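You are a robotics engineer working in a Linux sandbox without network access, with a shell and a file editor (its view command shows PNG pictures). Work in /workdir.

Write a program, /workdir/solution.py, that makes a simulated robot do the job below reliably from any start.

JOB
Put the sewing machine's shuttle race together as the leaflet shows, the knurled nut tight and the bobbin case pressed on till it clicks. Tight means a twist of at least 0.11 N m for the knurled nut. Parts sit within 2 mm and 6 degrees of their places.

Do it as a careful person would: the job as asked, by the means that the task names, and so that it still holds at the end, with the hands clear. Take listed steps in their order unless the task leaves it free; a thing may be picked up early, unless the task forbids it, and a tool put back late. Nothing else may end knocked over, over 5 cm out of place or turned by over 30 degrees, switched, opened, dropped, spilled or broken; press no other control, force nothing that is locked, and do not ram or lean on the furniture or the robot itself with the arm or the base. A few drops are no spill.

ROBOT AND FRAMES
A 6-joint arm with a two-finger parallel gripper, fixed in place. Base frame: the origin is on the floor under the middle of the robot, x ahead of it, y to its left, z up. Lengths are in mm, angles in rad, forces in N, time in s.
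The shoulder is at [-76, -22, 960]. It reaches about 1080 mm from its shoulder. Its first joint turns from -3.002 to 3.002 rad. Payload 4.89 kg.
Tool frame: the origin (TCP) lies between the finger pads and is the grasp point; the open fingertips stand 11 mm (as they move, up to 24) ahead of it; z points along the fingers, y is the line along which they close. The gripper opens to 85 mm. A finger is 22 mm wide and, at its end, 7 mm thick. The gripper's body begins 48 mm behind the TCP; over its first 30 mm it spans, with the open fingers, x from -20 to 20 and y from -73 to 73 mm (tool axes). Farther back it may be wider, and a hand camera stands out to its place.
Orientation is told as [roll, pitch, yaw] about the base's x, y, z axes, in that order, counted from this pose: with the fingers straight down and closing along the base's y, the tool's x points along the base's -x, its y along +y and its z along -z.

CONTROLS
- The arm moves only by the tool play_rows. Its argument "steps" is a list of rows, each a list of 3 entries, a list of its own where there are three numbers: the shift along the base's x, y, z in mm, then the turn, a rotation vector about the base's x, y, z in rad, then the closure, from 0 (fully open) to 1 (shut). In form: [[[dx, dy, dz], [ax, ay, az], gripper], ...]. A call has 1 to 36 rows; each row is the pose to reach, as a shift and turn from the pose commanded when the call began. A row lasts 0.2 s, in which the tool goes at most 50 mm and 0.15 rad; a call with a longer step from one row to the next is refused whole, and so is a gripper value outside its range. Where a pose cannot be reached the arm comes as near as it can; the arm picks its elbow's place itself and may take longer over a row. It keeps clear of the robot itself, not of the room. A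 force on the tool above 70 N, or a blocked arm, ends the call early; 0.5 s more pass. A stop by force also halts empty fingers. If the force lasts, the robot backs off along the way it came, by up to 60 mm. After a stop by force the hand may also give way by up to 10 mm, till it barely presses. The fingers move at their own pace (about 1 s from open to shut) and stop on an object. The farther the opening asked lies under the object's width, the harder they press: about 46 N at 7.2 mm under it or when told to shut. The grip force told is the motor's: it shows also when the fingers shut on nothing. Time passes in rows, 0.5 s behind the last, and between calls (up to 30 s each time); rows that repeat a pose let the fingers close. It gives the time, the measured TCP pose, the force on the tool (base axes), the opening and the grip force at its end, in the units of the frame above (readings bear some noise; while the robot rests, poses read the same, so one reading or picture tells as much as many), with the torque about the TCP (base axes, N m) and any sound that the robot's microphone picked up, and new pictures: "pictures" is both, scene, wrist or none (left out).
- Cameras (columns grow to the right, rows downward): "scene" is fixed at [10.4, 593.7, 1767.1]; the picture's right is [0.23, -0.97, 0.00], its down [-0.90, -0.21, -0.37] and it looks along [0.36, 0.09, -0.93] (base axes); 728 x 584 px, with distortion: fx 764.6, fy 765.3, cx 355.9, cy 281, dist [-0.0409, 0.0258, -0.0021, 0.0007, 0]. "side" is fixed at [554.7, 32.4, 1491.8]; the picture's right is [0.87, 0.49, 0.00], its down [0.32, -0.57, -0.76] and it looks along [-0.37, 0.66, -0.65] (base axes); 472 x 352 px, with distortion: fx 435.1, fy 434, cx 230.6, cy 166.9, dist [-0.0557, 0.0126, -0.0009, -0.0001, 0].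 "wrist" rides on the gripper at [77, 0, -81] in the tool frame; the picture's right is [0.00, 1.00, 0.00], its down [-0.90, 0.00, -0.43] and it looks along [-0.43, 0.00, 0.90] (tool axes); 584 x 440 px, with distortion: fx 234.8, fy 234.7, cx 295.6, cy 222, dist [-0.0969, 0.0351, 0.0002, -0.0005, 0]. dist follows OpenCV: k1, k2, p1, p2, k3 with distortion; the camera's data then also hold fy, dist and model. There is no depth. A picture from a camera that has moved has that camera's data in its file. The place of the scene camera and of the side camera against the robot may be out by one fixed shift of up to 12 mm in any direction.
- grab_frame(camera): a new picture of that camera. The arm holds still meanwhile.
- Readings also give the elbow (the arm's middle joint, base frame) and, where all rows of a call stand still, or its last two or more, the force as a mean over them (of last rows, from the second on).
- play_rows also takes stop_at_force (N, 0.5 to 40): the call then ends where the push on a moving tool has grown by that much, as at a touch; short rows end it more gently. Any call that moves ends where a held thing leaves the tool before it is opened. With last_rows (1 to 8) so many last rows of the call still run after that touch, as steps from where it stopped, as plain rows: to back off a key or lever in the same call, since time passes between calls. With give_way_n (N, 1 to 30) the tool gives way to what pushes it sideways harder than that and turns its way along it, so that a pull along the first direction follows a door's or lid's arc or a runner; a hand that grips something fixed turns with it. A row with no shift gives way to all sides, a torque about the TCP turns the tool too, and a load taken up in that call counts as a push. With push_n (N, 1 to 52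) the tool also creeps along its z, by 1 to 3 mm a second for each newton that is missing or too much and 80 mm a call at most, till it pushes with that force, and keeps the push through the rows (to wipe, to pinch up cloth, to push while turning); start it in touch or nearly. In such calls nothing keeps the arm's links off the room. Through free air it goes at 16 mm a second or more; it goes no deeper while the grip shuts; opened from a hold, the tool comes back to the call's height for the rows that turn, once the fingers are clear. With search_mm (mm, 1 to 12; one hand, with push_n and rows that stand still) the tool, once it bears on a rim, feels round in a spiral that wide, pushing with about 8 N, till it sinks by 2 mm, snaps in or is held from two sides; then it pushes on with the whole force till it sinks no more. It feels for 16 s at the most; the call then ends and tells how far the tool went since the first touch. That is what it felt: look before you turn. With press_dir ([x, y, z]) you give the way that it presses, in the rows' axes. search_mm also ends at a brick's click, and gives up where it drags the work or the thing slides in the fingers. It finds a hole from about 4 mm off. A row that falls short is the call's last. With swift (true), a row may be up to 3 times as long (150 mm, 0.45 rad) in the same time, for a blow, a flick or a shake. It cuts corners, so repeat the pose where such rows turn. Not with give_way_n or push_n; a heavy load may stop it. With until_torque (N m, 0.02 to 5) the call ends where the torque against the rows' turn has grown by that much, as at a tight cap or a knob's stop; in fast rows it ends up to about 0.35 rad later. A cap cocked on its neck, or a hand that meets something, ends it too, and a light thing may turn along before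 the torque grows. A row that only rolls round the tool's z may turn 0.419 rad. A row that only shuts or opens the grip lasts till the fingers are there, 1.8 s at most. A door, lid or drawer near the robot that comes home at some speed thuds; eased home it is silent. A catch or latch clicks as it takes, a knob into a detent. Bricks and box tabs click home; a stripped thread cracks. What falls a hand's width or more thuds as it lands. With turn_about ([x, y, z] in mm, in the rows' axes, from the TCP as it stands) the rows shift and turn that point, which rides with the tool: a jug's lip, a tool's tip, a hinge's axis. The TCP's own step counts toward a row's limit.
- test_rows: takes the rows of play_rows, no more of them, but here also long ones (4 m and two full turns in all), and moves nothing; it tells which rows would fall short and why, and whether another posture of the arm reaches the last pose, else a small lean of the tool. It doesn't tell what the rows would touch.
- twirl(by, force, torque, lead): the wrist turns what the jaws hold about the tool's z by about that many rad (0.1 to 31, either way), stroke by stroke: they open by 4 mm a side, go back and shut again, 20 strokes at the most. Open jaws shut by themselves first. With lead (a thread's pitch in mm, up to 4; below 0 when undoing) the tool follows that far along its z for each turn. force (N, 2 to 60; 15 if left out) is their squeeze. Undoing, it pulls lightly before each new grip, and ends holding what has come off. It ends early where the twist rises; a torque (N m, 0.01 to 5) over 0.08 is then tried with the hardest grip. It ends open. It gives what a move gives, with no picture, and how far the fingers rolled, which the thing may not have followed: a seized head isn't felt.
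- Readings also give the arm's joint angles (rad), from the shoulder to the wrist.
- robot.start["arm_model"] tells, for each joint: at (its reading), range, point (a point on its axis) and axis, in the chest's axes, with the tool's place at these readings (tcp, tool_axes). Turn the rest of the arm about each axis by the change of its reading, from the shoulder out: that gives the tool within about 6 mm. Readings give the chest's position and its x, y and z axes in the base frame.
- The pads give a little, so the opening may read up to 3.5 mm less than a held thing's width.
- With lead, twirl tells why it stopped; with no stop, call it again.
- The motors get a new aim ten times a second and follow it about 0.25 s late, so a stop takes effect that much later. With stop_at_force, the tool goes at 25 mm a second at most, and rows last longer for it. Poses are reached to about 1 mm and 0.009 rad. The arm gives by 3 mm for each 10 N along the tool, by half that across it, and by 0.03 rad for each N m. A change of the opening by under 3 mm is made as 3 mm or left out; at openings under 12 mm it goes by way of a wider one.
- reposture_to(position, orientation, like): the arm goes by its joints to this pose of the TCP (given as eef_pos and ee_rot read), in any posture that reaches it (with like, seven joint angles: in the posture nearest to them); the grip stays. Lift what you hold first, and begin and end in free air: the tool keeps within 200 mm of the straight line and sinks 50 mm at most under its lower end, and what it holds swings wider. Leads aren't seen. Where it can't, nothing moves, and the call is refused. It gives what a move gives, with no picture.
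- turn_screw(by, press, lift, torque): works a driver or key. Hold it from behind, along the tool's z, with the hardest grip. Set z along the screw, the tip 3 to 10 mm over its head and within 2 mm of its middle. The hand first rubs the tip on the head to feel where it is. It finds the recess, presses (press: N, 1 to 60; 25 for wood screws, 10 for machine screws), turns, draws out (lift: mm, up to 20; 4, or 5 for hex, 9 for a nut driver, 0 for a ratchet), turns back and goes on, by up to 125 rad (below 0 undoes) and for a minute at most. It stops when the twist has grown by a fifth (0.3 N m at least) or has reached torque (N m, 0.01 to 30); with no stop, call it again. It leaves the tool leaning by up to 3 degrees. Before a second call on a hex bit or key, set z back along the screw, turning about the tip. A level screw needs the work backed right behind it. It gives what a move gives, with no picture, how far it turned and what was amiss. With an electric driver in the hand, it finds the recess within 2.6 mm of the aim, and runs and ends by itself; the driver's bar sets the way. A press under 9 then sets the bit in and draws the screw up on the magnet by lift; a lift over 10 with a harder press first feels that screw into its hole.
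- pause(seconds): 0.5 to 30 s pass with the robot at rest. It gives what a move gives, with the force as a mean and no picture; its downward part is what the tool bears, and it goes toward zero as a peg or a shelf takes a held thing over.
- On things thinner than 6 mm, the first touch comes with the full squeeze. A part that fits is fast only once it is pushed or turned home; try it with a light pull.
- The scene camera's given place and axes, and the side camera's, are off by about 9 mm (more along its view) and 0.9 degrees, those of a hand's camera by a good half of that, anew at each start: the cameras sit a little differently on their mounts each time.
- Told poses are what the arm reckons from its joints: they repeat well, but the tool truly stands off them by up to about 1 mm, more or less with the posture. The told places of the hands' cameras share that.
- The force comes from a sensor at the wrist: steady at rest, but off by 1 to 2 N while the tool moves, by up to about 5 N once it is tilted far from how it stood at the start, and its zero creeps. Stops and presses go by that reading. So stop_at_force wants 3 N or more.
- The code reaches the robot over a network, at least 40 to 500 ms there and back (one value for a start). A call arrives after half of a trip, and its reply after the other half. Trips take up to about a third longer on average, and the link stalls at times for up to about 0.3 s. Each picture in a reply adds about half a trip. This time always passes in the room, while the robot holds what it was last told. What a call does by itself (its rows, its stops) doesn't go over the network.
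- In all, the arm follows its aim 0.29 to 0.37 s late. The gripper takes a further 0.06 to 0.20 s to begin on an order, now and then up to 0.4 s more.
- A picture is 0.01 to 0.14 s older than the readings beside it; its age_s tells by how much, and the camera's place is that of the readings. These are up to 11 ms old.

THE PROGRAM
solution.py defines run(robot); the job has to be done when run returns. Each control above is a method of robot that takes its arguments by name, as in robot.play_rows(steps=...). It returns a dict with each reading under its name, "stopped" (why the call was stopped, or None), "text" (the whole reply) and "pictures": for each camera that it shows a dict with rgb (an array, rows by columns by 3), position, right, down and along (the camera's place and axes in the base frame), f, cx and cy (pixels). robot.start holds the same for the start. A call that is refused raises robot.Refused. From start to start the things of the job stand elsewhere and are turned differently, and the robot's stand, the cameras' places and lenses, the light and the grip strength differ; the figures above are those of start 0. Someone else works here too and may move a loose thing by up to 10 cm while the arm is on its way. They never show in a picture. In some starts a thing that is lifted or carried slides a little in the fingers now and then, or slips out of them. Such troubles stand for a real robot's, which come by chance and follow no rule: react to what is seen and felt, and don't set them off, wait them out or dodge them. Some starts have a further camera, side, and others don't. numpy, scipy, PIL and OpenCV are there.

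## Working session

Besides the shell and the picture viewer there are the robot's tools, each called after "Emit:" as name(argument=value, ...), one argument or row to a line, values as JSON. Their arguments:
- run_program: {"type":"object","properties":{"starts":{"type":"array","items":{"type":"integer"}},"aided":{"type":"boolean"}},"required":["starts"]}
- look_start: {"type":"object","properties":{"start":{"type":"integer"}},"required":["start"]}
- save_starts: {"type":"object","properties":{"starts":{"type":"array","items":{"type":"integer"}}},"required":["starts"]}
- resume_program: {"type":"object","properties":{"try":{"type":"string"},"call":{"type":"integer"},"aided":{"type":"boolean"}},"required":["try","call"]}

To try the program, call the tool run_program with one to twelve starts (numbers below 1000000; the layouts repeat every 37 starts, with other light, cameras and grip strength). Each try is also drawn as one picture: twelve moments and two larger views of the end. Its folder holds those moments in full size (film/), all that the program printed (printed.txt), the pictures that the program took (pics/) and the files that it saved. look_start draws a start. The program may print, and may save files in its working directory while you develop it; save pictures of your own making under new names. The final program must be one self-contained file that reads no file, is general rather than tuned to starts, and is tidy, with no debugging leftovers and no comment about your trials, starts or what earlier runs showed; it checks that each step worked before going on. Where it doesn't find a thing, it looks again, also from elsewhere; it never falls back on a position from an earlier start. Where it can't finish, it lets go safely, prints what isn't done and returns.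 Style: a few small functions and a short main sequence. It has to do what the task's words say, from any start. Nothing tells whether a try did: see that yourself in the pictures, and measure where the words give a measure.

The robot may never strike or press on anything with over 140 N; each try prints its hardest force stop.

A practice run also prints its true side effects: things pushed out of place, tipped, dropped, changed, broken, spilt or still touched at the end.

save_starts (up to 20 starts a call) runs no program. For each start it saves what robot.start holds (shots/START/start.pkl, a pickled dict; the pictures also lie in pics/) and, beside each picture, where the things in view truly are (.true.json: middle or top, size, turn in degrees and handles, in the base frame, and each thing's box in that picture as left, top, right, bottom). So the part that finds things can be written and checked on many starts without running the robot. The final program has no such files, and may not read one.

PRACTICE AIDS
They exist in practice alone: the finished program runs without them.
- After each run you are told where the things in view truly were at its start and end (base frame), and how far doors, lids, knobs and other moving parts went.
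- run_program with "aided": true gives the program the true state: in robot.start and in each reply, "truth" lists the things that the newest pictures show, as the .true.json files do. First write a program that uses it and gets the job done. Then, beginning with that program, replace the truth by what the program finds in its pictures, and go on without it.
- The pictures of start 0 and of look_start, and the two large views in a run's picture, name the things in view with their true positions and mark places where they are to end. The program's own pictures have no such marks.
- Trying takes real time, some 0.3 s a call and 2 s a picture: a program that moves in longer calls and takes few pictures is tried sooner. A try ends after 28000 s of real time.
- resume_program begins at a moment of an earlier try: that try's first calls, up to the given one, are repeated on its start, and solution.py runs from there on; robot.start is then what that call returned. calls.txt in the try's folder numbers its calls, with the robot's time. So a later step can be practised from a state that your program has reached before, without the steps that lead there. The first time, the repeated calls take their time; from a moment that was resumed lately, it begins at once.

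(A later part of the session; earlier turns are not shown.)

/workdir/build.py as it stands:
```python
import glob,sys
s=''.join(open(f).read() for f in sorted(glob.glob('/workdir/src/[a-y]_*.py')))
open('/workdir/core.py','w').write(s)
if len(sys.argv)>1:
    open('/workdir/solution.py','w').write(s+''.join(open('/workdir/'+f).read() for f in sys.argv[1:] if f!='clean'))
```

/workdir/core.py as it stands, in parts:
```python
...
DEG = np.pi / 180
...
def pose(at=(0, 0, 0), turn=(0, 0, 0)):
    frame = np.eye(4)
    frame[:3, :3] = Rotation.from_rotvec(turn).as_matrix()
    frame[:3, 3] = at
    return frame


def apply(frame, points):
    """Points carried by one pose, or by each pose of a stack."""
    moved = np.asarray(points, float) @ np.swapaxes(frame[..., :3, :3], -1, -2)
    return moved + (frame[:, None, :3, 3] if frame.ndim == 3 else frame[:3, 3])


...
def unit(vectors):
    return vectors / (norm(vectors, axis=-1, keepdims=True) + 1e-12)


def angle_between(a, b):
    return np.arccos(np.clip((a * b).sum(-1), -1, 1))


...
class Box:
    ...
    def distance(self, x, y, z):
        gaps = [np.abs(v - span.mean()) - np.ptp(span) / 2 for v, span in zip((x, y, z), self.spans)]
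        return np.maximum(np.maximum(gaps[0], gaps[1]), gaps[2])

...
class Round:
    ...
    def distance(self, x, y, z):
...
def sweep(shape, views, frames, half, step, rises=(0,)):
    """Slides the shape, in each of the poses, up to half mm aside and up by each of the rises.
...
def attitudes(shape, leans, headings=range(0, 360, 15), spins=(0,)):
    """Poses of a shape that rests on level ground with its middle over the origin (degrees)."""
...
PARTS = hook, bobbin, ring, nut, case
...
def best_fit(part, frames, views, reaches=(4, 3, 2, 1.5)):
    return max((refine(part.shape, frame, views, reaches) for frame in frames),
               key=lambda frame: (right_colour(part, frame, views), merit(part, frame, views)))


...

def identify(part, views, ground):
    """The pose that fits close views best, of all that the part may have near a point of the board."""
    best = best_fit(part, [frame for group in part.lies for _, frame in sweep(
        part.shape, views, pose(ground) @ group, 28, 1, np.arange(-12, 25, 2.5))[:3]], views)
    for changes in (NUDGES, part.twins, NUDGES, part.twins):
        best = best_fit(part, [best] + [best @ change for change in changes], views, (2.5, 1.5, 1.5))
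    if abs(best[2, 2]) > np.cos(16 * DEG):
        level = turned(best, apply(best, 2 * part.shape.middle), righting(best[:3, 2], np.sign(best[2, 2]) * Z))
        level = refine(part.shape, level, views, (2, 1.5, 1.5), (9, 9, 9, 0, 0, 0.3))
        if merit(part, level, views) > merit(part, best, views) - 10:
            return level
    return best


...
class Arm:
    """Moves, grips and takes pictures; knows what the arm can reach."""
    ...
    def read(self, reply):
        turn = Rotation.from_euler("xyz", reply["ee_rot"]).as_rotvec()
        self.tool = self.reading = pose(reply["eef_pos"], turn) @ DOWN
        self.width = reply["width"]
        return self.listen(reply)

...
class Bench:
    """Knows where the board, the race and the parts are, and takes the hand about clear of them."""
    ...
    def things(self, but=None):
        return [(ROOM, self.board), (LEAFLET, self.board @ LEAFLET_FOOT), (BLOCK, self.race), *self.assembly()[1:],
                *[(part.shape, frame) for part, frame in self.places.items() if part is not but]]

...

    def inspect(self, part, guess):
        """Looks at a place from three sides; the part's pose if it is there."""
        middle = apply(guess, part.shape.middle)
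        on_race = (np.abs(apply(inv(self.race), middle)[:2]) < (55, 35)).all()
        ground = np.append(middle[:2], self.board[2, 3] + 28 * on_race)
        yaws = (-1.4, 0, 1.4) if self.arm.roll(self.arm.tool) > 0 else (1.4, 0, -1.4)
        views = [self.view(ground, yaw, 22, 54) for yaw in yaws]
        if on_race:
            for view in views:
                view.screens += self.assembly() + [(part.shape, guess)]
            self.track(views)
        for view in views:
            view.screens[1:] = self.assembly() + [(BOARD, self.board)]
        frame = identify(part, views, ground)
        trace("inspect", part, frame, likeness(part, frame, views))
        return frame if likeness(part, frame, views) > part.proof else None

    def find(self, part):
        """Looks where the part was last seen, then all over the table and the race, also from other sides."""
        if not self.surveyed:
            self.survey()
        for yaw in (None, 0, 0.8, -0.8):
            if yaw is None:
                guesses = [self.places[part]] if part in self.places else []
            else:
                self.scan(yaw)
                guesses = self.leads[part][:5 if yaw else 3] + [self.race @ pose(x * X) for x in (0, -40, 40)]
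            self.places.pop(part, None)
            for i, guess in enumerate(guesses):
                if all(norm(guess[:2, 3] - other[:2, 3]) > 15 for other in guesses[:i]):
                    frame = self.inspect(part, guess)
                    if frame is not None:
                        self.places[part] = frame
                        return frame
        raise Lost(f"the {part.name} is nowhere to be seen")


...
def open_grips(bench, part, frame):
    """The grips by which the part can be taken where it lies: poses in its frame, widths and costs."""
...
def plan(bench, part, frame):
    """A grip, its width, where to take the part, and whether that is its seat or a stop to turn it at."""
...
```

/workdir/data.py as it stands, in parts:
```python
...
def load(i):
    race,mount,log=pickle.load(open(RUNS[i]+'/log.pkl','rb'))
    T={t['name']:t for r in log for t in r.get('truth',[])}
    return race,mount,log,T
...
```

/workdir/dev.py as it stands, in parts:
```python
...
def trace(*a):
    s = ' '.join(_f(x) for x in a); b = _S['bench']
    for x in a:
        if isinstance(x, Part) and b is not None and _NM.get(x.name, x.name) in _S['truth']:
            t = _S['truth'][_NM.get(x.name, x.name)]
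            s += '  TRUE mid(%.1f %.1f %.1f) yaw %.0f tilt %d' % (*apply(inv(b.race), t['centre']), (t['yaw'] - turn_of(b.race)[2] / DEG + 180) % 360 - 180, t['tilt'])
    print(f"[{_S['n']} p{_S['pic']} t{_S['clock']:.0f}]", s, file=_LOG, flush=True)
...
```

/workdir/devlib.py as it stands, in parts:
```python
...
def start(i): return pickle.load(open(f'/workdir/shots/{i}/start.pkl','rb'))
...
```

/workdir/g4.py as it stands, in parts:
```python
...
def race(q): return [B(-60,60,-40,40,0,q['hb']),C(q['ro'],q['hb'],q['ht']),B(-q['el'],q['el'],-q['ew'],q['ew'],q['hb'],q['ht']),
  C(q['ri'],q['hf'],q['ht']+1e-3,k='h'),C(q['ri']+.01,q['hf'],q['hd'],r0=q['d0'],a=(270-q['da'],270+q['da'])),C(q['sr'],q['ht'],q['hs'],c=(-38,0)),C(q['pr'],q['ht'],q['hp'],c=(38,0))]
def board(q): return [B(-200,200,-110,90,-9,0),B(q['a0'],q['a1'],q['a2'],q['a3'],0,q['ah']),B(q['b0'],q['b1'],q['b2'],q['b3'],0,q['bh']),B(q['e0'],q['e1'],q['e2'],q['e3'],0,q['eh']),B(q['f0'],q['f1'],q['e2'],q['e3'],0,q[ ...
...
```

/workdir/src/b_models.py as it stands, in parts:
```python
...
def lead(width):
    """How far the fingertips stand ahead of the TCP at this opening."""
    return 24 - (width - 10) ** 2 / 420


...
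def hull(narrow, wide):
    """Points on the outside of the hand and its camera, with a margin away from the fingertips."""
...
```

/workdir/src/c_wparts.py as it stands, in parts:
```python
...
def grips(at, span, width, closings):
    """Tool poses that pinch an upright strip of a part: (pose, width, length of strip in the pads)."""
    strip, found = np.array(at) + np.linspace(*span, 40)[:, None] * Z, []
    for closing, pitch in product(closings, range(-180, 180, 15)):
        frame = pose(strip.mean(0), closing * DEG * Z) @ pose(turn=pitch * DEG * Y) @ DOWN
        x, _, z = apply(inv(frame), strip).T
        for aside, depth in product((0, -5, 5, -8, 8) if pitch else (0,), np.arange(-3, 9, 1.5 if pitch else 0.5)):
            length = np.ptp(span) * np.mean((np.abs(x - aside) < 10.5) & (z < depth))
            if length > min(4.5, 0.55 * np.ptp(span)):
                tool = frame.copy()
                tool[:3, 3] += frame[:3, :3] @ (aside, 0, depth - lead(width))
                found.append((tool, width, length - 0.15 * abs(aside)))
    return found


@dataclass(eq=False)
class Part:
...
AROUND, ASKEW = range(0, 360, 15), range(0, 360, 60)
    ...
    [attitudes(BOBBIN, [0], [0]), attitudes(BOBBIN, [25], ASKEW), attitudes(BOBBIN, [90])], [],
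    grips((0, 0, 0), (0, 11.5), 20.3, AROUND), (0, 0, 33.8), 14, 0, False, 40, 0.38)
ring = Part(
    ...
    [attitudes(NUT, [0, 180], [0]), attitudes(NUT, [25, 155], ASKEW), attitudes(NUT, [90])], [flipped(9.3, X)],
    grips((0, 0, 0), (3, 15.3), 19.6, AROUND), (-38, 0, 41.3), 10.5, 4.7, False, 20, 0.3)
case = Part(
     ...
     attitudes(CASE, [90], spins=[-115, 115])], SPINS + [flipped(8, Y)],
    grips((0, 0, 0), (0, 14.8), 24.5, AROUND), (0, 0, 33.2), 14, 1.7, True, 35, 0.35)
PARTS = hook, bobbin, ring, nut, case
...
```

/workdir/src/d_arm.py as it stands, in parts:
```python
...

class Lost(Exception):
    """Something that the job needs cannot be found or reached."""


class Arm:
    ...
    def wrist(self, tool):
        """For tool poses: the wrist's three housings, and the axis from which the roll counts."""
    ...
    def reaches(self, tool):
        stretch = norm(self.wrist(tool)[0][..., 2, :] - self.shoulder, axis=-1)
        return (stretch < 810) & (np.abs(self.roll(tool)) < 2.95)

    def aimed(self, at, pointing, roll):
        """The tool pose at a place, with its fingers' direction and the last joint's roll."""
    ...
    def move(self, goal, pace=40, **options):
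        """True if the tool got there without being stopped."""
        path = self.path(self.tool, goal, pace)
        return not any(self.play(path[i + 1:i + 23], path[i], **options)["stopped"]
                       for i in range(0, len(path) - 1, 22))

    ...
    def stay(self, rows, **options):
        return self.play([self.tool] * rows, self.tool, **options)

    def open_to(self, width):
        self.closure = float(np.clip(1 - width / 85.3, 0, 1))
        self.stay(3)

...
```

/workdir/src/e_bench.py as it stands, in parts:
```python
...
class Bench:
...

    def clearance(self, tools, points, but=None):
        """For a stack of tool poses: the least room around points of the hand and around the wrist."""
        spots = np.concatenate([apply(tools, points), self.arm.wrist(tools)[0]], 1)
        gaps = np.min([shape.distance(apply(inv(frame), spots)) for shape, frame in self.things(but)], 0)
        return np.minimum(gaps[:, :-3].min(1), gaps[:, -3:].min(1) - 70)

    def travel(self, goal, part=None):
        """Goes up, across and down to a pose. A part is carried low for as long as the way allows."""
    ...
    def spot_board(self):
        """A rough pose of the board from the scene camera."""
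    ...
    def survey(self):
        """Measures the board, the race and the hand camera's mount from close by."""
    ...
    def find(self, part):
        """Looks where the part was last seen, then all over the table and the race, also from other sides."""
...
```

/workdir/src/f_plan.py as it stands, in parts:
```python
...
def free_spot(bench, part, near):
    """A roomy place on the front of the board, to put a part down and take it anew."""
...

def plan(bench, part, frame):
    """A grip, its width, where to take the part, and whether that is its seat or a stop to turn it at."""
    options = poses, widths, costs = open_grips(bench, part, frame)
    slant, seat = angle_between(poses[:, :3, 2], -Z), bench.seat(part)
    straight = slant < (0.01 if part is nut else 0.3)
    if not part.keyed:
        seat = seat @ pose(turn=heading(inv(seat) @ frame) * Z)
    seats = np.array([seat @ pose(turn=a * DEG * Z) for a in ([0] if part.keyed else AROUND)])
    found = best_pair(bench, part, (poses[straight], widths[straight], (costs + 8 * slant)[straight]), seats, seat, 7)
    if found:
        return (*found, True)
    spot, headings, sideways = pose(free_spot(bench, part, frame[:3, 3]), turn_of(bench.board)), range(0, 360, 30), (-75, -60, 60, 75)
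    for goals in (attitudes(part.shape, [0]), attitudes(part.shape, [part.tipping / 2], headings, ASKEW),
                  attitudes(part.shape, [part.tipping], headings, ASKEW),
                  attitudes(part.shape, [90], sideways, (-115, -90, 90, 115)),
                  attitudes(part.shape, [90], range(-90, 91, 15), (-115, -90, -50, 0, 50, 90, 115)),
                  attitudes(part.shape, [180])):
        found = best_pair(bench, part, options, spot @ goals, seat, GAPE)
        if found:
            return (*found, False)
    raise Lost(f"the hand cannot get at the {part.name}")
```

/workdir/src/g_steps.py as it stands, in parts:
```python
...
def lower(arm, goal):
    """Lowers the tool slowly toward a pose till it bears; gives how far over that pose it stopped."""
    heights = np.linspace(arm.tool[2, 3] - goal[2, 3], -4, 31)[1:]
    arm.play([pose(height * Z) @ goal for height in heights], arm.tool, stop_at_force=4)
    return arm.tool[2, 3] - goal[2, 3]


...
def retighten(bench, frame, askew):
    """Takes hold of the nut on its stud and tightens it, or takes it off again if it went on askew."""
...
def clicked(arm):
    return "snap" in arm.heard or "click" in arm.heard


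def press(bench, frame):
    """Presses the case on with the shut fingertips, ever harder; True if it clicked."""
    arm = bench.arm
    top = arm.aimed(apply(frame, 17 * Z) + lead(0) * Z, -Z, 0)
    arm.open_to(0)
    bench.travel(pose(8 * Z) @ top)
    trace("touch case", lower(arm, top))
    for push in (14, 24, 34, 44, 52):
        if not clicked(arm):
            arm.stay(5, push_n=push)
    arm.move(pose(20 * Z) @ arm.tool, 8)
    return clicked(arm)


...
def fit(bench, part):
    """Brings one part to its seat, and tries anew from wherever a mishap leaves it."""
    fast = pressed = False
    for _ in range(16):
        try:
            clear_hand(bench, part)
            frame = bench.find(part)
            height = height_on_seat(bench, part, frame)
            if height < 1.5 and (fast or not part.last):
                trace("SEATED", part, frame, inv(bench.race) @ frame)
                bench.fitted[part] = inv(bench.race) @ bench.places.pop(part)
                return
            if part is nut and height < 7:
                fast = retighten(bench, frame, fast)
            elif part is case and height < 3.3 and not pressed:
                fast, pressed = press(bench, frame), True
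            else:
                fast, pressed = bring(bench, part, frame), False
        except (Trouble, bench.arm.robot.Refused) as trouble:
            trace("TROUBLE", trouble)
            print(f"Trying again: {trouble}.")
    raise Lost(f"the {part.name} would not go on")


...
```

```bash
cd /workdir && python3 - <<'E'
def sub(f,a,b):
    s=open('src/'+f).read(); assert s.count(a)==1,(f,a,s.count(a)); open('src/'+f,'w').write(s.replace(a,b))
sub('c_wparts.py','''def identify(part, views, ground):
    """The pose that fits close views best, of all that the part may have near a point of the board."""
    best = best_fit(part, [frame for group in part.lies for _, frame in sweep(
''','''def identify(part, views, ground, thorough):
    """The pose that fits close views best, of the usual ones or of all that the part may have near a point."""
    unusual = [attitudes(part.shape, [lean], range(0, 360, 24), range(0, 360, 30) if part.keyed else [0])
               for lean in (45, 70, 90, 115, 140, 165) if thorough]
    best = best_fit(part, [frame for group in part.lies + unusual for _, frame in sweep(
''')
sub('e_bench.py','def inspect(self, part, guess):','def inspect(self, part, guess, thorough):')
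sub('e_bench.py','identify(part, views, ground)','identify(part, views, ground, thorough)')
sub('e_bench.py','self.inspect(part, guess)','self.inspect(part, guess, thorough=bool(yaw))')
E
python3 build.py; cat > t33.py <<'E'
from data import *
import core,time,sys
CAL=pickle.load(open('cal.pkl','rb')); rng=np.random.default_rng(int(sys.argv[1]))
class R: pass
res={}
for part in PARTS:
  for zone in ('block','beside'):
    n=0; bad=[]; t0=time.time()
    while n<8:
        i=int(rng.choice([17,15,2,24,5])); r=R(); r.start=devlib.start(i); b=Bench(Arm(r)); b.race=b.board=CAL[i][0]
        b.fitted={p:pose(p.seat) for p in PARTS[:PARTS.index(part)]}
        lean=rng.choice({hook:[0,0,150],ring:[0],bobbin:[0,90],nut:[0,90,180],case:[0,90,180]}[part])
        f=attitudes(part.shape,[lean],[rng.uniform(0,360)],[180 if lean==150 else 115 if lean==90 else 0])[0]
        at=(rng.uniform(-56,56),rng.uniform(-36,36),20) if zone=='block' else (rng.uniform(-95,95),rng.uniform(-75,75),0)
        if zone=='block' and part in(ring,hook): f=pose((rng.uniform(-10,10),rng.uniform(-10,10),35.2+(13 if part is ring else 0)))@f
        else: f=pose(at)@f
        f=b.race@f; pts=apply(f,part.shape.points)
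        gap=min(s.distance(apply(inv(q),pts)).min() for s,q in b.things()[2:])
        if gap<-0.1 or zone=='beside' and gap>8: continue
        n+=1; b.places={part:f}
        try: plan(b,part,f)
        except Lost: bad.append((int(lean),*(inv(b.race)@f)[:2,3].round().astype(int).tolist(),len(open_grips(b,part,f)[0])))
    print(part.name,zone,len(bad),bad,round(time.time()-t0),flush=True)
E
for k in 0 1; do OMP_NUM_THREADS=1 timeout 560 python3 t33.py $k > o$k.txt 2>&1 & done; wait; cat o0.txt o1.txt
```

```text
Traceback (most recent call last):
  File "/workdir/t33.py", line 10, in <module>
    i=int(rng.choice([17,15,2,24,5])); r=R(); r.start=devlib.start(i); b=Bench(Arm(r)); b.race=b.board=CAL[i][0]
                                                                                                       ~~~^^^
KeyError: 5
Traceback (most recent call last):
  File "/workdir/t33.py", line 10, in <module>
    i=int(rng.choice([17,15,2,24,5])); r=R(); r.start=devlib.start(i); b=Bench(Arm(r)); b.race=b.board=CAL[i][0]
                                                                                                       ~~~^^^
KeyError: 5
```

```bash
cd /workdir && sed -i 's/rng.choice(\[17,15,2,24,5\])/rng.choice(list(CAL))/' t33.py; for k in 0 1; do OMP_NUM_THREADS=1 timeout 560 python3 t33.py $k > o$k.txt 2>&1 & done; wait; cat o0.txt o1.txt
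```

```text
shuttle hook block 0 [] 2
shuttle hook beside 0 [] 2
bobbin block 0 [] 4
bobbin beside 2 [(90, -64, 53, 0), (90, -64, -30, 0)] 4
race ring block 0 [] 4
race ring beside 1 [(0, -92, 10, 0)] 4
knurled nut block 2 [(90, -41, -25, 0), (90, -38, -7, 0)] 8
knurled nut beside 1 [(90, -76, -38, 0)] 6
bobbin case block 0 [] 5
bobbin case beside 0 [] 5
shuttle hook block 0 [] 2
shuttle hook beside 1 [(150, -51, -64, 0)] 3
bobbin block 0 [] 3
bobbin beside 1 [(90, -79, -38, 0)] 4
race ring block 0 [] 4
race ring beside 0 [] 4
knurled nut block 1 [(90, 23, -32, 0)] 6
knurled nut beside 0 [] 6
bobbin case block 2 [(90, -54, -28, 0), (90, -35, -26, 0)] 5
bobbin case beside 1 [(0, -73, 10, 0)] 4
```

```bash
cd /workdir && python3 - <<'E'
def sub(f,a,b):
    s=open('src/'+f).read(); assert s.count(a)==1,(f,a,s.count(a)); open('src/'+f,'w').write(s.replace(a,b))
sub('c_wparts.py','''@dataclass(eq=False)''','''def end_grips(length):
    """The same for a round part that is pinched by its flat ends."""
    across = pose(length / 2 * Z, np.pi / 2 * X)
    return [(across @ tool, width, span) for tool, width, span in grips((0, 0, 0), (-7, 7), length, (0, 180))]


@dataclass(eq=False)''')
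sub('c_wparts.py','grips((0, 0, 0), (0, 11.5), 20.3, AROUND),','grips((0, 0, 0), (0, 11.5), 20.3, AROUND) + end_grips(11.5),')
sub('c_wparts.py','grips((0, 0, 0), (3, 15.3), 19.6, AROUND),','grips((0, 0, 0), (3, 15.3), 19.6, AROUND) + end_grips(15.3),')
sub('c_wparts.py','grips((0, 0, 0), (0, 14.8), 24.5, AROUND),','grips((0, 0, 0), (0, 14.8), 24.5, AROUND) + end_grips(16.9),')
sub('c_wparts.py','''if pitch else (0,), np.arange(-3, 9, 1.5 if pitch else 0.5)):''','''if pitch else (0, -6, 6), np.arange(-3, 9, 1.5 if pitch else 0.5)):''')
E
python3 build.py; sed -i 's/while n<8/while n<(16 if part in(bobbin,nut,case) else 6)/' t33.py; for k in 0 1; do OMP_NUM_THREADS=1 timeout 560 python3 t33.py $k > o$k.txt 2>&1 & done; wait; cat o0.txt o1.txt
```

```text
shuttle hook block 0 [] 2
shuttle hook beside 0 [] 1
bobbin block 0 [] 7
bobbin beside 1 [(90, -64, -30, 0)] 8
race ring block 0 [] 3
race ring beside 0 [] 2
knurled nut block 0 [] 14
knurled nut beside 1 [(90, -5, 48, 0)] 13
bobbin case block 1 [(0, 41, 21, 0)] 11
bobbin case beside 0 [] 11
shuttle hook block 0 [] 3
shuttle hook beside 1 [(150, -51, -64, 0)] 2
bobbin block 0 [] 8
bobbin beside 1 [(90, -77, 0, 0)] 9
race ring block 0 [] 3
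race ring beside 0 [] 3
knurled nut block 2 [(90, 41, -18, 0), (90, -39, 19, 0)] 13
knurled nut beside 1 [(90, -78, 4, 0)] 13
bobbin case block 3 [(0, -40, 24, 0), (0, -38, 28, 0), (90, 34, -20, 0)] 13
bobbin case beside 1 [(90, 26, -61, 0)] 13
```

```bash
cd /workdir && python3 - <<'E'
def sub(f,a,b):
    s=open('src/'+f).read(); assert s.count(a)==1,(f,a,s.count(a)); open('src/'+f,'w').write(s.replace(a,b))
sub('e_bench.py','''    def clearance(self, tools, points, but=None):
        """For a stack of tool poses: the least room around points of the hand and around the wrist."""
        spots = np.concatenate([apply(tools, points), self.arm.wrist(tools)[0]], 1)
        gaps = np.min([shape.distance(apply(inv(frame), spots)) for shape, frame in self.things(but)], 0)
''','''    def gaps(self, points, but=None):
        return np.min([shape.distance(apply(inv(frame), points)) for shape, frame in self.things(but)], 0)

    def clearance(self, tools, points, but=None):
        """For a stack of tool poses: the least room around points of the hand and around the wrist."""
        gaps = self.gaps(np.concatenate([apply(tools, points), self.arm.wrist(tools)[0]], 1), but)
''')
sub('f_plan.py','''def plan(bench, part, frame):
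    """A grip, its width, where to take the part, and whether that is its seat or a stop to turn it at."""
    options = poses, widths, costs = open_grips(bench, part, frame)
    slant, seat = angle_between(poses[:, :3, 2], -Z), bench.seat(part)
    straight = slant < (0.01 if part is nut else 0.3)
''','''def plan(bench, part, frame):
    """A grip, its width, where to take the part, and whether that is its seat or a stop to turn it at."""
    options = poses, widths, costs = open_grips(bench, part, frame)
    if not len(poses):
        raise Wedged(f"the fingers cannot get around the {part.name}")
    slant, seat = angle_between(poses[:, :3, 2], -Z), bench.seat(part)
    straight = (slant < 0.01) & (norm(poses[:, :2, 3], axis=1) < 0.1) if part is nut else slant < 0.3
''')
sub('d_arm.py','''class Lost(Exception):''','''class Wedged(Trouble):
    """A part lies too close to other things to be gripped."""


class Lost(Exception):''')
sub('g_steps.py','''def press(bench, frame):
    """Presses the case on with the shut fingertips, ever harder; True if it clicked."""
    arm = bench.arm
    top = arm.aimed(apply(frame, 17 * Z) + lead(0) * Z, -Z, 0)
    arm.open_to(0)
    bench.travel(pose(8 * Z) @ top)
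    trace("touch case", lower(arm, top))
''','''def touch(bench, tool):
    """Sets the shut fingertips lightly on something from above."""
    bench.arm.open_to(0)
    bench.travel(pose(8 * Z) @ tool)
    lower(bench.arm, tool)


def drag(bench, part, frame):
    """Draws a wedged part into the open under the fingertips."""
    arm, points = bench.arm, apply(frame, part.shape.points)
    top = points[points[:, 2] > points[:, 2].max() - 0.6].mean(0)
    upper, spot = points[points[:, 2] > points[:, 2].mean()], free_spot(bench, part, top)
    way = max((pose(turn=a * DEG * Z)[:3, 0] for a in AROUND), key=lambda way: way @ unit(spot - top) + sum(
        bench.gaps(upper + step * way, part).min() for step in (2, 4, 8, 16, 24)))
    tools = np.array([arm.aimed(top + ahead * way + lead(0) * Z, -Z, roll)
                      for ahead in (-4, 0, 4, 8) for roll in np.arange(-1.6, 1.7, 0.4)])
    room = np.minimum(bench.clearance(tools, hull(0, 0), part), 2) * arm.reaches(tools)
    if room.max() < 0.5:
        raise Lost(f"the hand cannot get at the {part.name}")
    touch(bench, tools[room.argmax()])
    arm.move(pose(20 * way) @ arm.tool, 3, push_n=3)
    bench.places[part] = pose(15 * way) @ frame


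def press(bench, frame):
    """Presses the case on with the shut fingertips, ever harder; True if it clicked."""
    arm = bench.arm
    touch(bench, arm.aimed(apply(frame, 17 * Z) + lead(0) * Z, -Z, 0))
''')
sub('g_steps.py','''            if part is nut and height < 7:
                fast = retighten(bench, frame, fast)
            elif part is case and height < 3.3 and not pressed:
                fast, pressed = press(bench, frame), True
            else:
''','''            if part is nut and height < 7:
                fast = retighten(bench, frame, fast)
            elif part is case and height < 3.3 and not pressed:
                fast, pressed = press(bench, frame), True
            elif not len(open_grips(bench, part, frame)[0]):
                drag(bench, part, frame)
            else:
''')
sub('f_plan.py','''    if not len(poses):
        raise Wedged(f"the fingers cannot get around the {part.name}")
''','')
sub('d_arm.py','''class Wedged(Trouble):
    """A part lies too close to other things to be gripped."""


''','')
E
cat > dev_resume.py <<'E'


_fit = fit
def fit(bench, part):
    if part in (hook, bobbin, ring):
        if not bench.surveyed:
            bench.arm.closure = 0; bench.arm.stay(3); bench.arm.move(pose(120 * Z) @ bench.arm.tool)
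            bench.board = bench.race = bench.spot_board(); bench.fitted = {p: pose(p.seat) for p in (hook, bobbin, ring)}
            bench.places[nut] = bench.race @ pose((-30, -24, 20)); bench.survey()
        return
    if part is nut:
        f = bench.find(nut); trace('grips', len(open_grips(bench, nut, f)[0])); drag(bench, nut, f); trace('dragged', bench.places[nut])
    _fit(bench, part)
E
python3 build.py dev_resume.py dev.py; python3 -c "import solution"; rm -f log.txt; tail -n 3 runs/012_start54/calls.txt; python3 - <<'E'
import pickle
s=pickle.load(open('/workdir/shots/0/start.pkl','rb')); print(list(s))
E
```

```text
339 733.7 s play_rows
340 733.8 s grab_frame
341 738.2 s play_rows
['stopped', 'text', 'clock', 'eef_pos', 'ee_rot', 'wrist_force', 'moment', 'width', 'grip_force', 'joint angles', 'elbow', 'chest position', 'chest axes', 'pictures', 'arm_model']
```

```bash
cd /workdir && wc -l src/*.py && cat build.py dev.py dev_resume.py && cat src/d_arm.py
```

```text
  142 src/a_shapes.py
   57 src/b_models.py
  214 src/c_vision.py
  135 src/c_wparts.py
  111 src/d_arm.py
  172 src/e_bench.py
   72 src/f_plan.py
  252 src/g_steps.py
    4 src/y_trace.py
 1159 total
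import glob,sys
s=''.join(open(f).read() for f in sorted(glob.glob('/workdir/src/[a-y]_*.py')))
open('/workdir/core.py','w').write(s)
if len(sys.argv)>1:
    open('/workdir/solution.py','w').write(s+''.join(open('/workdir/'+f).read() for f in sys.argv[1:] if f!='clean'))


import time as _time, pickle as _pickle, traceback as _tb
_LOG = open('log.txt', 'w'); _S = dict(bench=None, truth={}, n=0, pic=0, clock=0)
_NM = {'bobbin': 'orange bobbin'}
def _f(a):
    b = _S['bench']
    if isinstance(a, Part): return a.name
    if isinstance(a, Bench): _S['bench'] = a; return 'race ' + str(np.round(a.race[:3, 3], 1)) + f' {turn_of(a.race)[2]/DEG:.2f} mount ' + _f(a.arm.mount)
    if isinstance(a, np.ndarray) and a.shape == (4, 4):
        if norm(a[:3, 3]) > 500 and b is not None and b.race is not None:
            a = inv(b.race) @ a
            return '@(%.1f %.1f %.1f | yaw %.1f tilt %.1f)' % (*a[:3, 3], np.arctan2(a[1, 0], a[0, 0]) / DEG, angle_between(a[:3, 2], Z) / DEG)
        return '(%.2f %.2f %.2f | %.1f %.1f %.1f)' % (*a[:3, 3], *turn_of(a) / DEG)
    if isinstance(a, float): return '%.2f' % a
    if isinstance(a, np.ndarray): return str(np.round(a, 2))
    return str(a)
def trace(*a):
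    s = ' '.join(_f(x) for x in a); b = _S['bench']
    for x in a:
        if isinstance(x, Part) and b is not None and _NM.get(x.name, x.name) in _S['truth']:
            t = _S['truth'][_NM.get(x.name, x.name)]
            s += '  TRUE mid(%.1f %.1f %.1f) yaw %.0f tilt %d' % (*apply(inv(b.race), t['centre']), (t['yaw'] - turn_of(b.race)[2] / DEG + 180) % 360 - 180, t['tilt'])
    print(f"[{_S['n']} p{_S['pic']} t{_S['clock']:.0f}]", s, file=_LOG, flush=True)
class _Robot:
    def __init__(s, r): s.r = r; s.start = r.start; s.Refused = r.Refused; s.pics = []
    def __getattr__(s, name):
        def call(**k):
            r = getattr(s.r, name)(**k); _S['n'] += 1; _S['clock'] = r.get('clock', _S['clock'])
            if r.get('pictures'):
                _S['pic'] += 1; _S['truth'] = {t['name']: t for t in r.get('truth', [])}
                b = _S['bench']
                s.pics.append(dict(n=_S['n'], pictures=r['pictures'], truth=r.get('truth'), tool=b and b.arm.tool, width=b and b.arm.width, race=b and b.race, held=b and b.held))
            opts = {a: v for a, v in k.items() if a != 'steps'}
            if name != 'grab_frame' and (set(opts) - {'stop_at_force'} or r['stopped'] or 'click' in r['text'] or 'thud' in r['text'] or 'sound' in r['text'] or 'hear' in r['text']):
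                b = _S['bench']; keys = ('joints allow', 'stopped', 'clock', 'eef_pos', 'ee_rot', 'wrist_force', 'moment', 'width', 'grip_force', 'joint angles', 'elbow', 'chest', 'truth')
                txt = ' / '.join(l for l in r['text'].split('\n') if not l.startswith(keys))
                at = np.round(apply(inv(b.race), r['eef_pos']), 1) if b else ''
                print(f"   <{_S['n']}> {name} {opts} -> {at} F{r['wrist_force']} M{r['moment']} w{r['width']} g{r['grip_force']} stopped={str(r['stopped'])[:70]} :: {txt[:400]}", file=_LOG, flush=True)
            return r
        return call
_run = run
def run(robot):
    r = _Robot(robot); t0 = _time.process_time()
    try: _run(r)
    except Exception: _tb.print_exc(file=_LOG); print('EXC', _tb.format_exc()[-300:])
    b = _S['bench']
    _pickle.dump((b and b.race, b and b.arm.mount, r.pics), open('pics.pkl', 'wb'))
    print('calls', _S['n'], 'pics', _S['pic'], 'clock', _S['clock'], 'cpu', round(_time.process_time() - t0))


_fit = fit
def fit(bench, part):
    if part in (hook, bobbin, ring):
        if not bench.surveyed:
            bench.arm.closure = 0; bench.arm.stay(3); bench.arm.move(pose(120 * Z) @ bench.arm.tool)
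            bench.board = bench.race = bench.spot_board(); bench.fitted = {p: pose(p.seat) for p in (hook, bobbin, ring)}
            bench.places[nut] = bench.race @ pose((-30, -24, 20)); bench.survey()
        return
    if part is nut:
        f = bench.find(nut); trace('grips', len(open_grips(bench, nut, f)[0])); drag(bench, nut, f); trace('dragged', bench.places[nut])
    _fit(bench, part)


# ---------------------------------------------------------------- the arm

class Trouble(Exception):
    """A step did not work, and may be tried again."""


class Lost(Exception):
    """Something that the job needs cannot be found or reached."""


class Arm:
    """Moves, grips and takes pictures; knows what the arm can reach."""

    def __init__(self, robot):
        self.robot, self.closure, self.mount, self.eyepieces, self.heard = robot, 0.0, np.eye(4), [], ""
        self.shoulder = np.add(robot.start["chest position"], robot.start["arm_model"]["point"][0])
        self.read(robot.start)

    def read(self, reply):
        turn = Rotation.from_euler("xyz", reply["ee_rot"]).as_rotvec()
        self.tool = self.reading = pose(reply["eef_pos"], turn) @ DOWN
        self.width = reply["width"]
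        return self.listen(reply)

    def listen(self, reply):
        self.heard += " ".join(line for line in reply["text"].splitlines() if line.startswith("heard"))
        return reply

    def wrist(self, tool):
        """For tool poses: the wrist's three housings, and the axis from which the roll counts."""
        centre = tool[..., :3, 3] - 242 * tool[..., :3, 2]
        x, y = np.moveaxis(centre - self.shoulder, -1, 0)[:2]
        bearing = np.arctan2(y, x) - np.arcsin(134 / np.maximum(np.hypot(x, y), 134))
        side = np.stack([-np.sin(bearing), np.cos(bearing), 0 * x], -1)
        link = unit(np.cross(tool[..., :3, 2], side))
        return np.stack([centre, centre - 100 * link, centre - 100 * link - 134 * side], -2), link

    def roll(self, tool):
        link = self.wrist(tool)[1]
        return np.arctan2((link * tool[..., :3, 1]).sum(-1), -(link * tool[..., :3, 0]).sum(-1))

    def reaches(self, tool):
        stretch = norm(self.wrist(tool)[0][..., 2, :] - self.shoulder, axis=-1)
        return (stretch < 810) & (np.abs(self.roll(tool)) < 2.95)

    def aimed(self, at, pointing, roll):
        """The tool pose at a place, with its fingers' direction and the last joint's roll."""
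        tool = pose(at)
        tool[:3, 2] = unit(np.asarray(pointing, float))
        link = self.wrist(tool)[1]
        tool[:3, 0] = -np.cos(roll) * link - np.sin(roll) * np.cross(tool[:3, 2], link)
        tool[:3, 1] = np.cross(tool[:3, 2], tool[:3, 0])
        return tool

    def drawn_in(self, tool):
        """The same pose, moved toward the robot as far as is needed to reach it."""
        inward, roll = unit((self.shoulder - tool[:3, 3]) * (1, 1, 0)), np.clip(self.roll(tool), -2.9, 2.9)
        ways = [tool] + [self.aimed(tool[:3, 3] + d * inward, tool[:3, 2], roll) for d in range(0, 400, 4)]
        return next((way for way in ways if self.reaches(way)), tool)

    def path(self, start, goal, pace=40):
        """Poses along the line from one pose to another, easing in and out."""
        rolls = self.roll(start), self.roll(goal)
        swing = max(abs(rolls[1] - rolls[0]) + 2 * norm(goal[:3, 2] - start[:3, 2]), norm(turn_of(goal @ inv(start))))
        count = int(1.5 * max(norm(goal[:3, 3] - start[:3, 3]) / pace, swing / 0.12)) + 1
        shares = [s * s * (3 - 2 * s) for s in np.linspace(0, 1, count + 1)]
        return [self.aimed(*((1 - s) * start + s * goal)[:3, [3, 2]].T, np.interp(s, (0, 1), rolls))
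                for s in shares]

    def play(self, poses, start, **options):
        rows = [[list(p[:3, 3] - start[:3, 3]), list(turn_of(p @ inv(start))), self.closure] for p in poses]
        return self.read(self.robot.play_rows(steps=rows, **options))

    def move(self, goal, pace=40, **options):
        """True if the tool got there without being stopped."""
        path = self.path(self.tool, goal, pace)
        return not any(self.play(path[i + 1:i + 23], path[i], **options)["stopped"]
                       for i in range(0, len(path) - 1, 22))

    def ease_to(self, goal, share):
        """A short, exact move. Arrivals scatter, so only a share of the miss is taken to last."""
        self.move(goal, 8)
        self.look()
        miss = inv(goal) @ self.tool
        self.tool = goal @ pose(share * miss[:3, 3], share * turn_of(miss))

    def stay(self, rows, **options):
        return self.play([self.tool] * rows, self.tool, **options)

    def open_to(self, width):
        self.closure = float(np.clip(1 - width / 85.3, 0, 1))
        self.stay(3)

    def holds(self):
        return self.closure == 1 and self.width > 2

    def twirl(self, **options):
        reply = self.read(self.robot.twirl(**options))
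        self.closure = 1.0 if reply["grip_force"] > 2 else 1 - self.width / 85.3
        return reply

    def look(self, screens=()):
        """A picture from the hand. The camera's told pose also gives the tool's, free of backlash."""
        view = View(self.listen(self.robot.grab_frame(camera="wrist"))["pictures"]["wrist"], self.mount)
        self.eyepieces.append(inv(self.reading) @ view.told)
        eyepieces = np.array(self.eyepieces)
        self.tool = view.told @ inv(pose(eyepieces[:, :3, 3].mean(0), turn_of(eyepieces).mean(0)))
        view.screens = [(fingers(self.width, self.width), self.tool), *screens]
        return view
```

```bash
cd /workdir && cat src/e_bench.py src/f_plan.py
```

```text
# ---------------------------------------------------------------- the bench

class Bench:
    """Knows where the board, the race and the parts are, and takes the hand about clear of them."""

    def __init__(self, arm):
        self.arm, self.board, self.race, self.surveyed = arm, None, None, False
        self.places, self.leads = {}, {}  # for loose parts: where each was last seen, and where else it may be
        self.fitted = {}                  # for fitted parts: the pose in the race's frame
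        self.held = None                  # the pose, in the tool's frame, of the part that is carried

    def seat(self, part):
        """Where the part belongs. The bobbin and the case go by the part under them."""
        under = self.fitted.get({bobbin: hook, case: bobbin}.get(part), pose(part.seat))
        return self.race @ pose((*under[:2, 3], part.seat[2]))

    def assembly(self):
        return [(RACE, self.race)] + [(part.shape, self.race @ frame) for part, frame in self.fitted.items()]

    def things(self, but=None):
        return [(ROOM, self.board), (LEAFLET, self.board @ LEAFLET_FOOT), (BLOCK, self.race), *self.assembly()[1:],
                *[(part.shape, frame) for part, frame in self.places.items() if part is not but]]

    def gaps(self, points, but=None):
        return np.min([shape.distance(apply(inv(frame), points)) for shape, frame in self.things(but)], 0)

    def clearance(self, tools, points, but=None):
        """For a stack of tool poses: the least room around points of the hand and around the wrist."""
        gaps = self.gaps(np.concatenate([apply(tools, points), self.arm.wrist(tools)[0]], 1), but)
        return np.minimum(gaps[:, :-3].min(1), gaps[:, -3:].min(1) - 70)

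    def travel(self, goal, part=None):
        """Goes up, across and down to a pose. A part is carried low for as long as the way allows."""
        arm, points = self.arm, hull(self.arm.width, self.arm.width)
        if part:
            points = np.vstack([points, apply(self.held, part.shape.points[::6])])

        def raised(tool, level):
            return arm.drawn_in(pose(max(level + self.board[2, 3] - apply(tool, points)[:, 2].min(), 0) * Z) @ tool)

        start, stops = arm.tool, []
        for level in range(20 if norm(goal[:2, 3] - start[:2, 3]) < 60 else 33, 150, 6):
            path = arm.path(raised(start, level), raised(goal, level), 10)
            blocked = self.clearance(np.array(path), points, part) < 6
            if not blocked.any():
                break
            last = path[max(blocked.argmax() - 2, 0)]
            if part and norm(last[:2, 3] - start[:2, 3]) > 60:
                start, stops = last, stops + [path[0], last]
        for via in stops + [path[0], path[-1], goal]:
            if norm(via - arm.tool) > 2 or via is goal and norm(via - path[-1]) > 0.01:
                if not arm.move(via):
                    raise Trouble("a move was stopped")

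    def view(self, target, yaw, ahead, height, pitch=0):
        """Takes a picture from over a point, with the camera turned by yaw from the robot's side."""
        sideways = np.cross(unit((target - self.arm.shoulder) * (1, 1, 0)), Z)
        tools = np.array([
            pose(target, lean * sideways) @ pose(turn=(turn_of(self.board)[2] + np.pi / 2 + yaw) * Z)
            @ pose((ahead, 0, height + higher), -pitch * Y) @ DOWN
            for higher in range(0, 80, 12) for lean in (0, 0.1, 0.2, 0.3, 0.45)])
        free = self.arm.reaches(tools) & (self.clearance(tools, hull(20, 85)) > 4)
        self.travel(tools[free.argmax()] if free.any() else self.arm.drawn_in(tools[-1]))
        return self.arm.look()

    def spot_board(self):
        """A rough pose of the board from the scene camera."""
        view, hits = View(self.arm.robot.grab_frame(camera="scene")["pictures"]["scene"]), []
        for level in range(680, 861, 30):
            centre = view.eye + view.pose[:3, 2] * (level - view.eye[2]) / view.pose[2, 2]
            facing = np.arctan2(centre[1], centre[0]) - np.pi / 2
            hits += sweep(BENCH, [view], [pose(centre, (facing + a * DEG) * Z) for a in range(-75, 76, 3)], 300, 3.5)[:1]
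        return refine(BENCH, max(hits, key=lambda hit: hit[0])[1], [view], (8, 6, 4, 3, 2), (20, 20, 20, 0, 0, 0.1))

    def survey(self):
        """Measures the board, the race and the hand camera's mount from close by."""
        for yaw in (0, 0.6, -0.6, 0):
            if not self.fitted and not self.places:
                self.board = self.race = self.spot_board()
            views = [self.view(self.board[:3, 3], yaw, 10, 200)]
            guesses = [self.board @ pose(rise * Z, a * DEG * Z) for rise in range(-48, 49, 6) for a in (-2, 0, 2)]
            board = sweep(BENCH, views, guesses, 70, 2)[0][1]
            board = refine(BENCH, board, views, (8, 6, 4, 3, 2), (20, 20, 20, 0.01, 0.01, 0.05))
            race = sweep(RACE, views, [board @ pose(turn=a * DEG * Z) for a in range(-180, 180, 5)], 130, 1.5)
            race = max((refine(RACE, guess, views, (4, 3, 2), (9, 9, 0, 0, 0, 0.1), board)
                        for guess in (board, race[0][1], race[0][1] @ pose(turn=np.pi * Z))),
                       key=lambda frame: agreement(RACE, frame, views) + 0.05 * (frame[:3, 0] @ board[:3, 0]))
            trace("rough", agreement(BOARD, board, views), agreement(RACE, race, views), inv(board) @ race)
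            if agreement(BOARD, board, views) > 0.25:
                self.board, self.race = [pose((*f[:2, 3], board[2, 3]), heading(f) * Z) for f in (board, race)]
                views += [self.view(self.race[:3, 3], *viewpoint)
                          for viewpoint in ((-1.4, 20, 80), (0, -20, 90, 0.5), (0, 45, 80), (1.4, 20, 80))]
                for view in views:
                    view.screens += self.assembly()
                race, board, mount = calibrate(self.race, self.board, views)
                if min(agreement(RACE, race, [view]) for view in views[1:]) > (0.15 if self.places else 0.22):
                    self.race, self.board, self.arm.mount, self.surveyed = race, board, mount, True
                    trace("survey", [round(float(agreement(RACE, race, [view])), 2) for view in views], self, inv(board) @ race)
                    return
        raise Lost("the race is nowhere to be seen")

    def track(self, views):
        """Follows the race, which stands loose on the board."""
        guesses = [self.race @ pose(turn=a * DEG * Z) for a in range(-6, 7, 2)]
        race = max((refine(RACE, guess, views, (3, 2, 1.5), (2, 2, 0, 0, 0, 0.02))
                    for guess in (self.race, sweep(RACE, views, guesses, 12, 1)[0][1])),
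                   key=lambda frame: agreement(RACE, frame, views))
        trace("race", inv(self.race) @ race, agreement(RACE, race, views))
        self.surveyed = agreement(RACE, race, views) > 0.17
        if not self.surveyed:
            raise Trouble("the race has moved")
        self.race = race

    def scan(self, yaw):
        """Looks over the table, and notes for each loose part the places where it may be, likeliest first."""
        loose, sightings = [part for part in PARTS if part not in self.fitted], []
        stations = [(220, -50), (220, 90), (0, 90), (0, -50), (-220, -50), (-220, 90)]
        for x, y in [(220, 200), (390, 110), (390, -40)] * bool(yaw) + stations:
            view = self.view(apply(self.board, (x, y, 0)), yaw, 35, 135)
            for spot in view.spots([(BOARD, self.board), *self.assembly()], self.board[2, 3]):
                u, v, _ = apply(inv(self.board), spot)
                if abs(u - x) < 118 and abs(v - y) < 78 and v > -120:
                    frames = [glimpse(part, view, spot - 3 * Z) for part in loose]
                    sightings += [(likeness(part, frame, [view]) * min(1, part.shape.radius / 20) ** 0.25, part, frame)
                                  for part, frame in zip(loose, frames)]
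        self.places, self.leads, spare = {}, {part: [] for part in loose}, []
        for _, part, frame in sorted(sightings, key=lambda sighting: -sighting[0]):
            if any(norm(frame[:2, 3] - place[:2, 3]) < other.shape.radius + 5 for other, place in self.places.items()):
                spare.append((part, frame))
            else:
                self.places.setdefault(part, frame)
                self.leads[part].append(frame)
        for part, frame in spare:
            self.leads[part].append(frame)

    def inspect(self, part, guess, thorough):
        """Looks at a place from three sides; the part's pose if it is there."""
        middle = apply(guess, part.shape.middle)
        on_race = (np.abs(apply(inv(self.race), middle)[:2]) < (55, 35)).all()
        ground = np.append(middle[:2], self.board[2, 3] + 28 * on_race)
        yaws = (-1.4, 0, 1.4) if self.arm.roll(self.arm.tool) > 0 else (1.4, 0, -1.4)
        views = [self.view(ground, yaw, 22, 54) for yaw in yaws]
        if on_race:
            for view in views:
                view.screens += self.assembly() + [(part.shape, guess)]
            self.track(views)
        for view in views:
            view.screens[1:] = self.assembly() + [(BOARD, self.board)]
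        frame = identify(part, views, ground, thorough)
        trace("inspect", part, frame, likeness(part, frame, views))
        return frame if likeness(part, frame, views) > part.proof else None

    def find(self, part):
        """Looks where the part was last seen, then all over the table and the race, also from other sides."""
        if not self.surveyed:
            self.survey()
        for yaw in (None, 0, 0.8, -0.8):
            if yaw is None:
                guesses = [self.places[part]] if part in self.places else []
            else:
                self.scan(yaw)
                guesses = self.leads[part][:5 if yaw else 3] + [self.race @ pose(x * X) for x in (0, -40, 40)]
            self.places.pop(part, None)
            for i, guess in enumerate(guesses):
                if all(norm(guess[:2, 3] - other[:2, 3]) > 15 for other in guesses[:i]):
                    frame = self.inspect(part, guess, thorough=bool(yaw))
                    if frame is not None:
                        self.places[part] = frame
                        return frame
        raise Lost(f"the {part.name} is nowhere to be seen")


# ---------------------------------------------------------------- choosing a grip

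GAPE = 11  # how much wider than a part the fingers open for it


def open_grips(bench, part, frame):
    """The grips by which the part can be taken where it lies: poses in its frame, widths and costs."""
    poses, widths, lengths = map(np.array, zip(*part.grips))
    tools, room = frame @ poses, np.full(len(poses), -1.0)
    usable = (tools[:, 2, 2] < -0.4) & bench.arm.reaches(tools) & bench.arm.reaches(pose(50 * Z) @ tools)
    for width in set(widths):
        pick = np.flatnonzero(usable & (widths == width))
        points = apply(inv(poses[pick]), part.shape.points[::2])
        pick = pick[fingers(width + 2.6, width + GAPE).distance(points).min(1, initial=9) > 1.1]
        room[pick] = bench.clearance(tools[pick], hull(width, width + GAPE), part)
    costs = (8 * angle_between(tools[:, :3, 2], -Z) ** 2 + 20 * np.abs(tools[:, 2, 1]) ** 2
             - np.minimum(lengths, 10) - np.minimum(room, 3) + 0.1 * bench.arm.roll(tools) ** 2)
    return poses[room > 1.2], widths[room > 1.2], costs[room > 1.2]


def best_pair(bench, part, options, goals, wanted, gape):
    """The cheapest (grip, width, goal) with room for the hand at a goal turned much as wanted, or None."""
    poses, widths, costs = options
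    tools = goals[:, None] @ poses
    costs = (costs + 8 * angle_between(tools[..., :3, 2], -Z) ** 2 + 20 * np.abs(tools[..., 2, 1]) ** 2
             + 0.3 * tools[..., :3, 0] @ bench.race[:3, 1] + norm(turn_of(goals @ inv(wanted)), axis=1)[:, None])
    usable = (tools[..., 2, 2] < -0.4) & bench.arm.reaches(tools) & bench.arm.reaches(pose(50 * Z) @ tools)
    order = np.argwhere(usable)[np.argsort(costs[usable])]
    for start in range(0, min(len(order), 9000), 600):
        goal, grip = order[start:start + 600].T
        room = np.zeros(len(grip))
        for width in set(widths[grip]):
            same = widths[grip] == width
            room[same] = bench.clearance(tools[goal, grip][same], hull(width, width + gape), part)
        if (room > 1.2).any():
            best = np.where(room > 1.2, costs[goal, grip] - np.minimum(room, 2.5), np.inf).argmin()
            return poses[grip[best]], widths[grip[best]], goals[goal[best]]
    return None


def free_spot(bench, part, near):
    """A roomy place on the front of the board, to put a part down and take it anew."""
    spots = apply(bench.board, [(x, y, 0) for x in (-130, -115, 100, 115, 130, 145) for y in (-55, -40, -25, -10)])
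    points = np.vstack([apply(frame, shape.points) for shape, frame in bench.things(part)])
    taken = points[np.abs(points[:, 2] - bench.board[2, 3] - 10) < 9]
    return max(spots, key=lambda spot: min(norm((taken - spot)[:, :2], axis=1).min(), part.shape.radius + 22)
               - 0.02 * norm(spot - near))


def plan(bench, part, frame):
    """A grip, its width, where to take the part, and whether that is its seat or a stop to turn it at."""
    options = poses, widths, costs = open_grips(bench, part, frame)
    slant, seat = angle_between(poses[:, :3, 2], -Z), bench.seat(part)
    straight = (slant < 0.01) & (norm(poses[:, :2, 3], axis=1) < 0.1) if part is nut else slant < 0.3
    if not part.keyed:
        seat = seat @ pose(turn=heading(inv(seat) @ frame) * Z)
    seats = np.array([seat @ pose(turn=a * DEG * Z) for a in ([0] if part.keyed else AROUND)])
    found = best_pair(bench, part, (poses[straight], widths[straight], (costs + 8 * slant)[straight]), seats, seat, 7)
    if found:
        return (*found, True)
    spot, headings, sideways = pose(free_spot(bench, part, frame[:3, 3]), turn_of(bench.board)), range(0, 360, 30), (-75, -60, 60, 75)
    for goals in (attitudes(part.shape, [0]), attitudes(part.shape, [part.tipping / 2], headings, ASKEW),
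                  attitudes(part.shape, [part.tipping], headings, ASKEW),
                  attitudes(part.shape, [90], sideways, (-115, -90, 90, 115)),
                  attitudes(part.shape, [90], range(-90, 91, 15), (-115, -90, -50, 0, 50, 90, 115)),
                  attitudes(part.shape, [180])):
        found = best_pair(bench, part, options, spot @ goals, seat, GAPE)
        if found:
            return (*found, False)
    raise Lost(f"the hand cannot get at the {part.name}")
```

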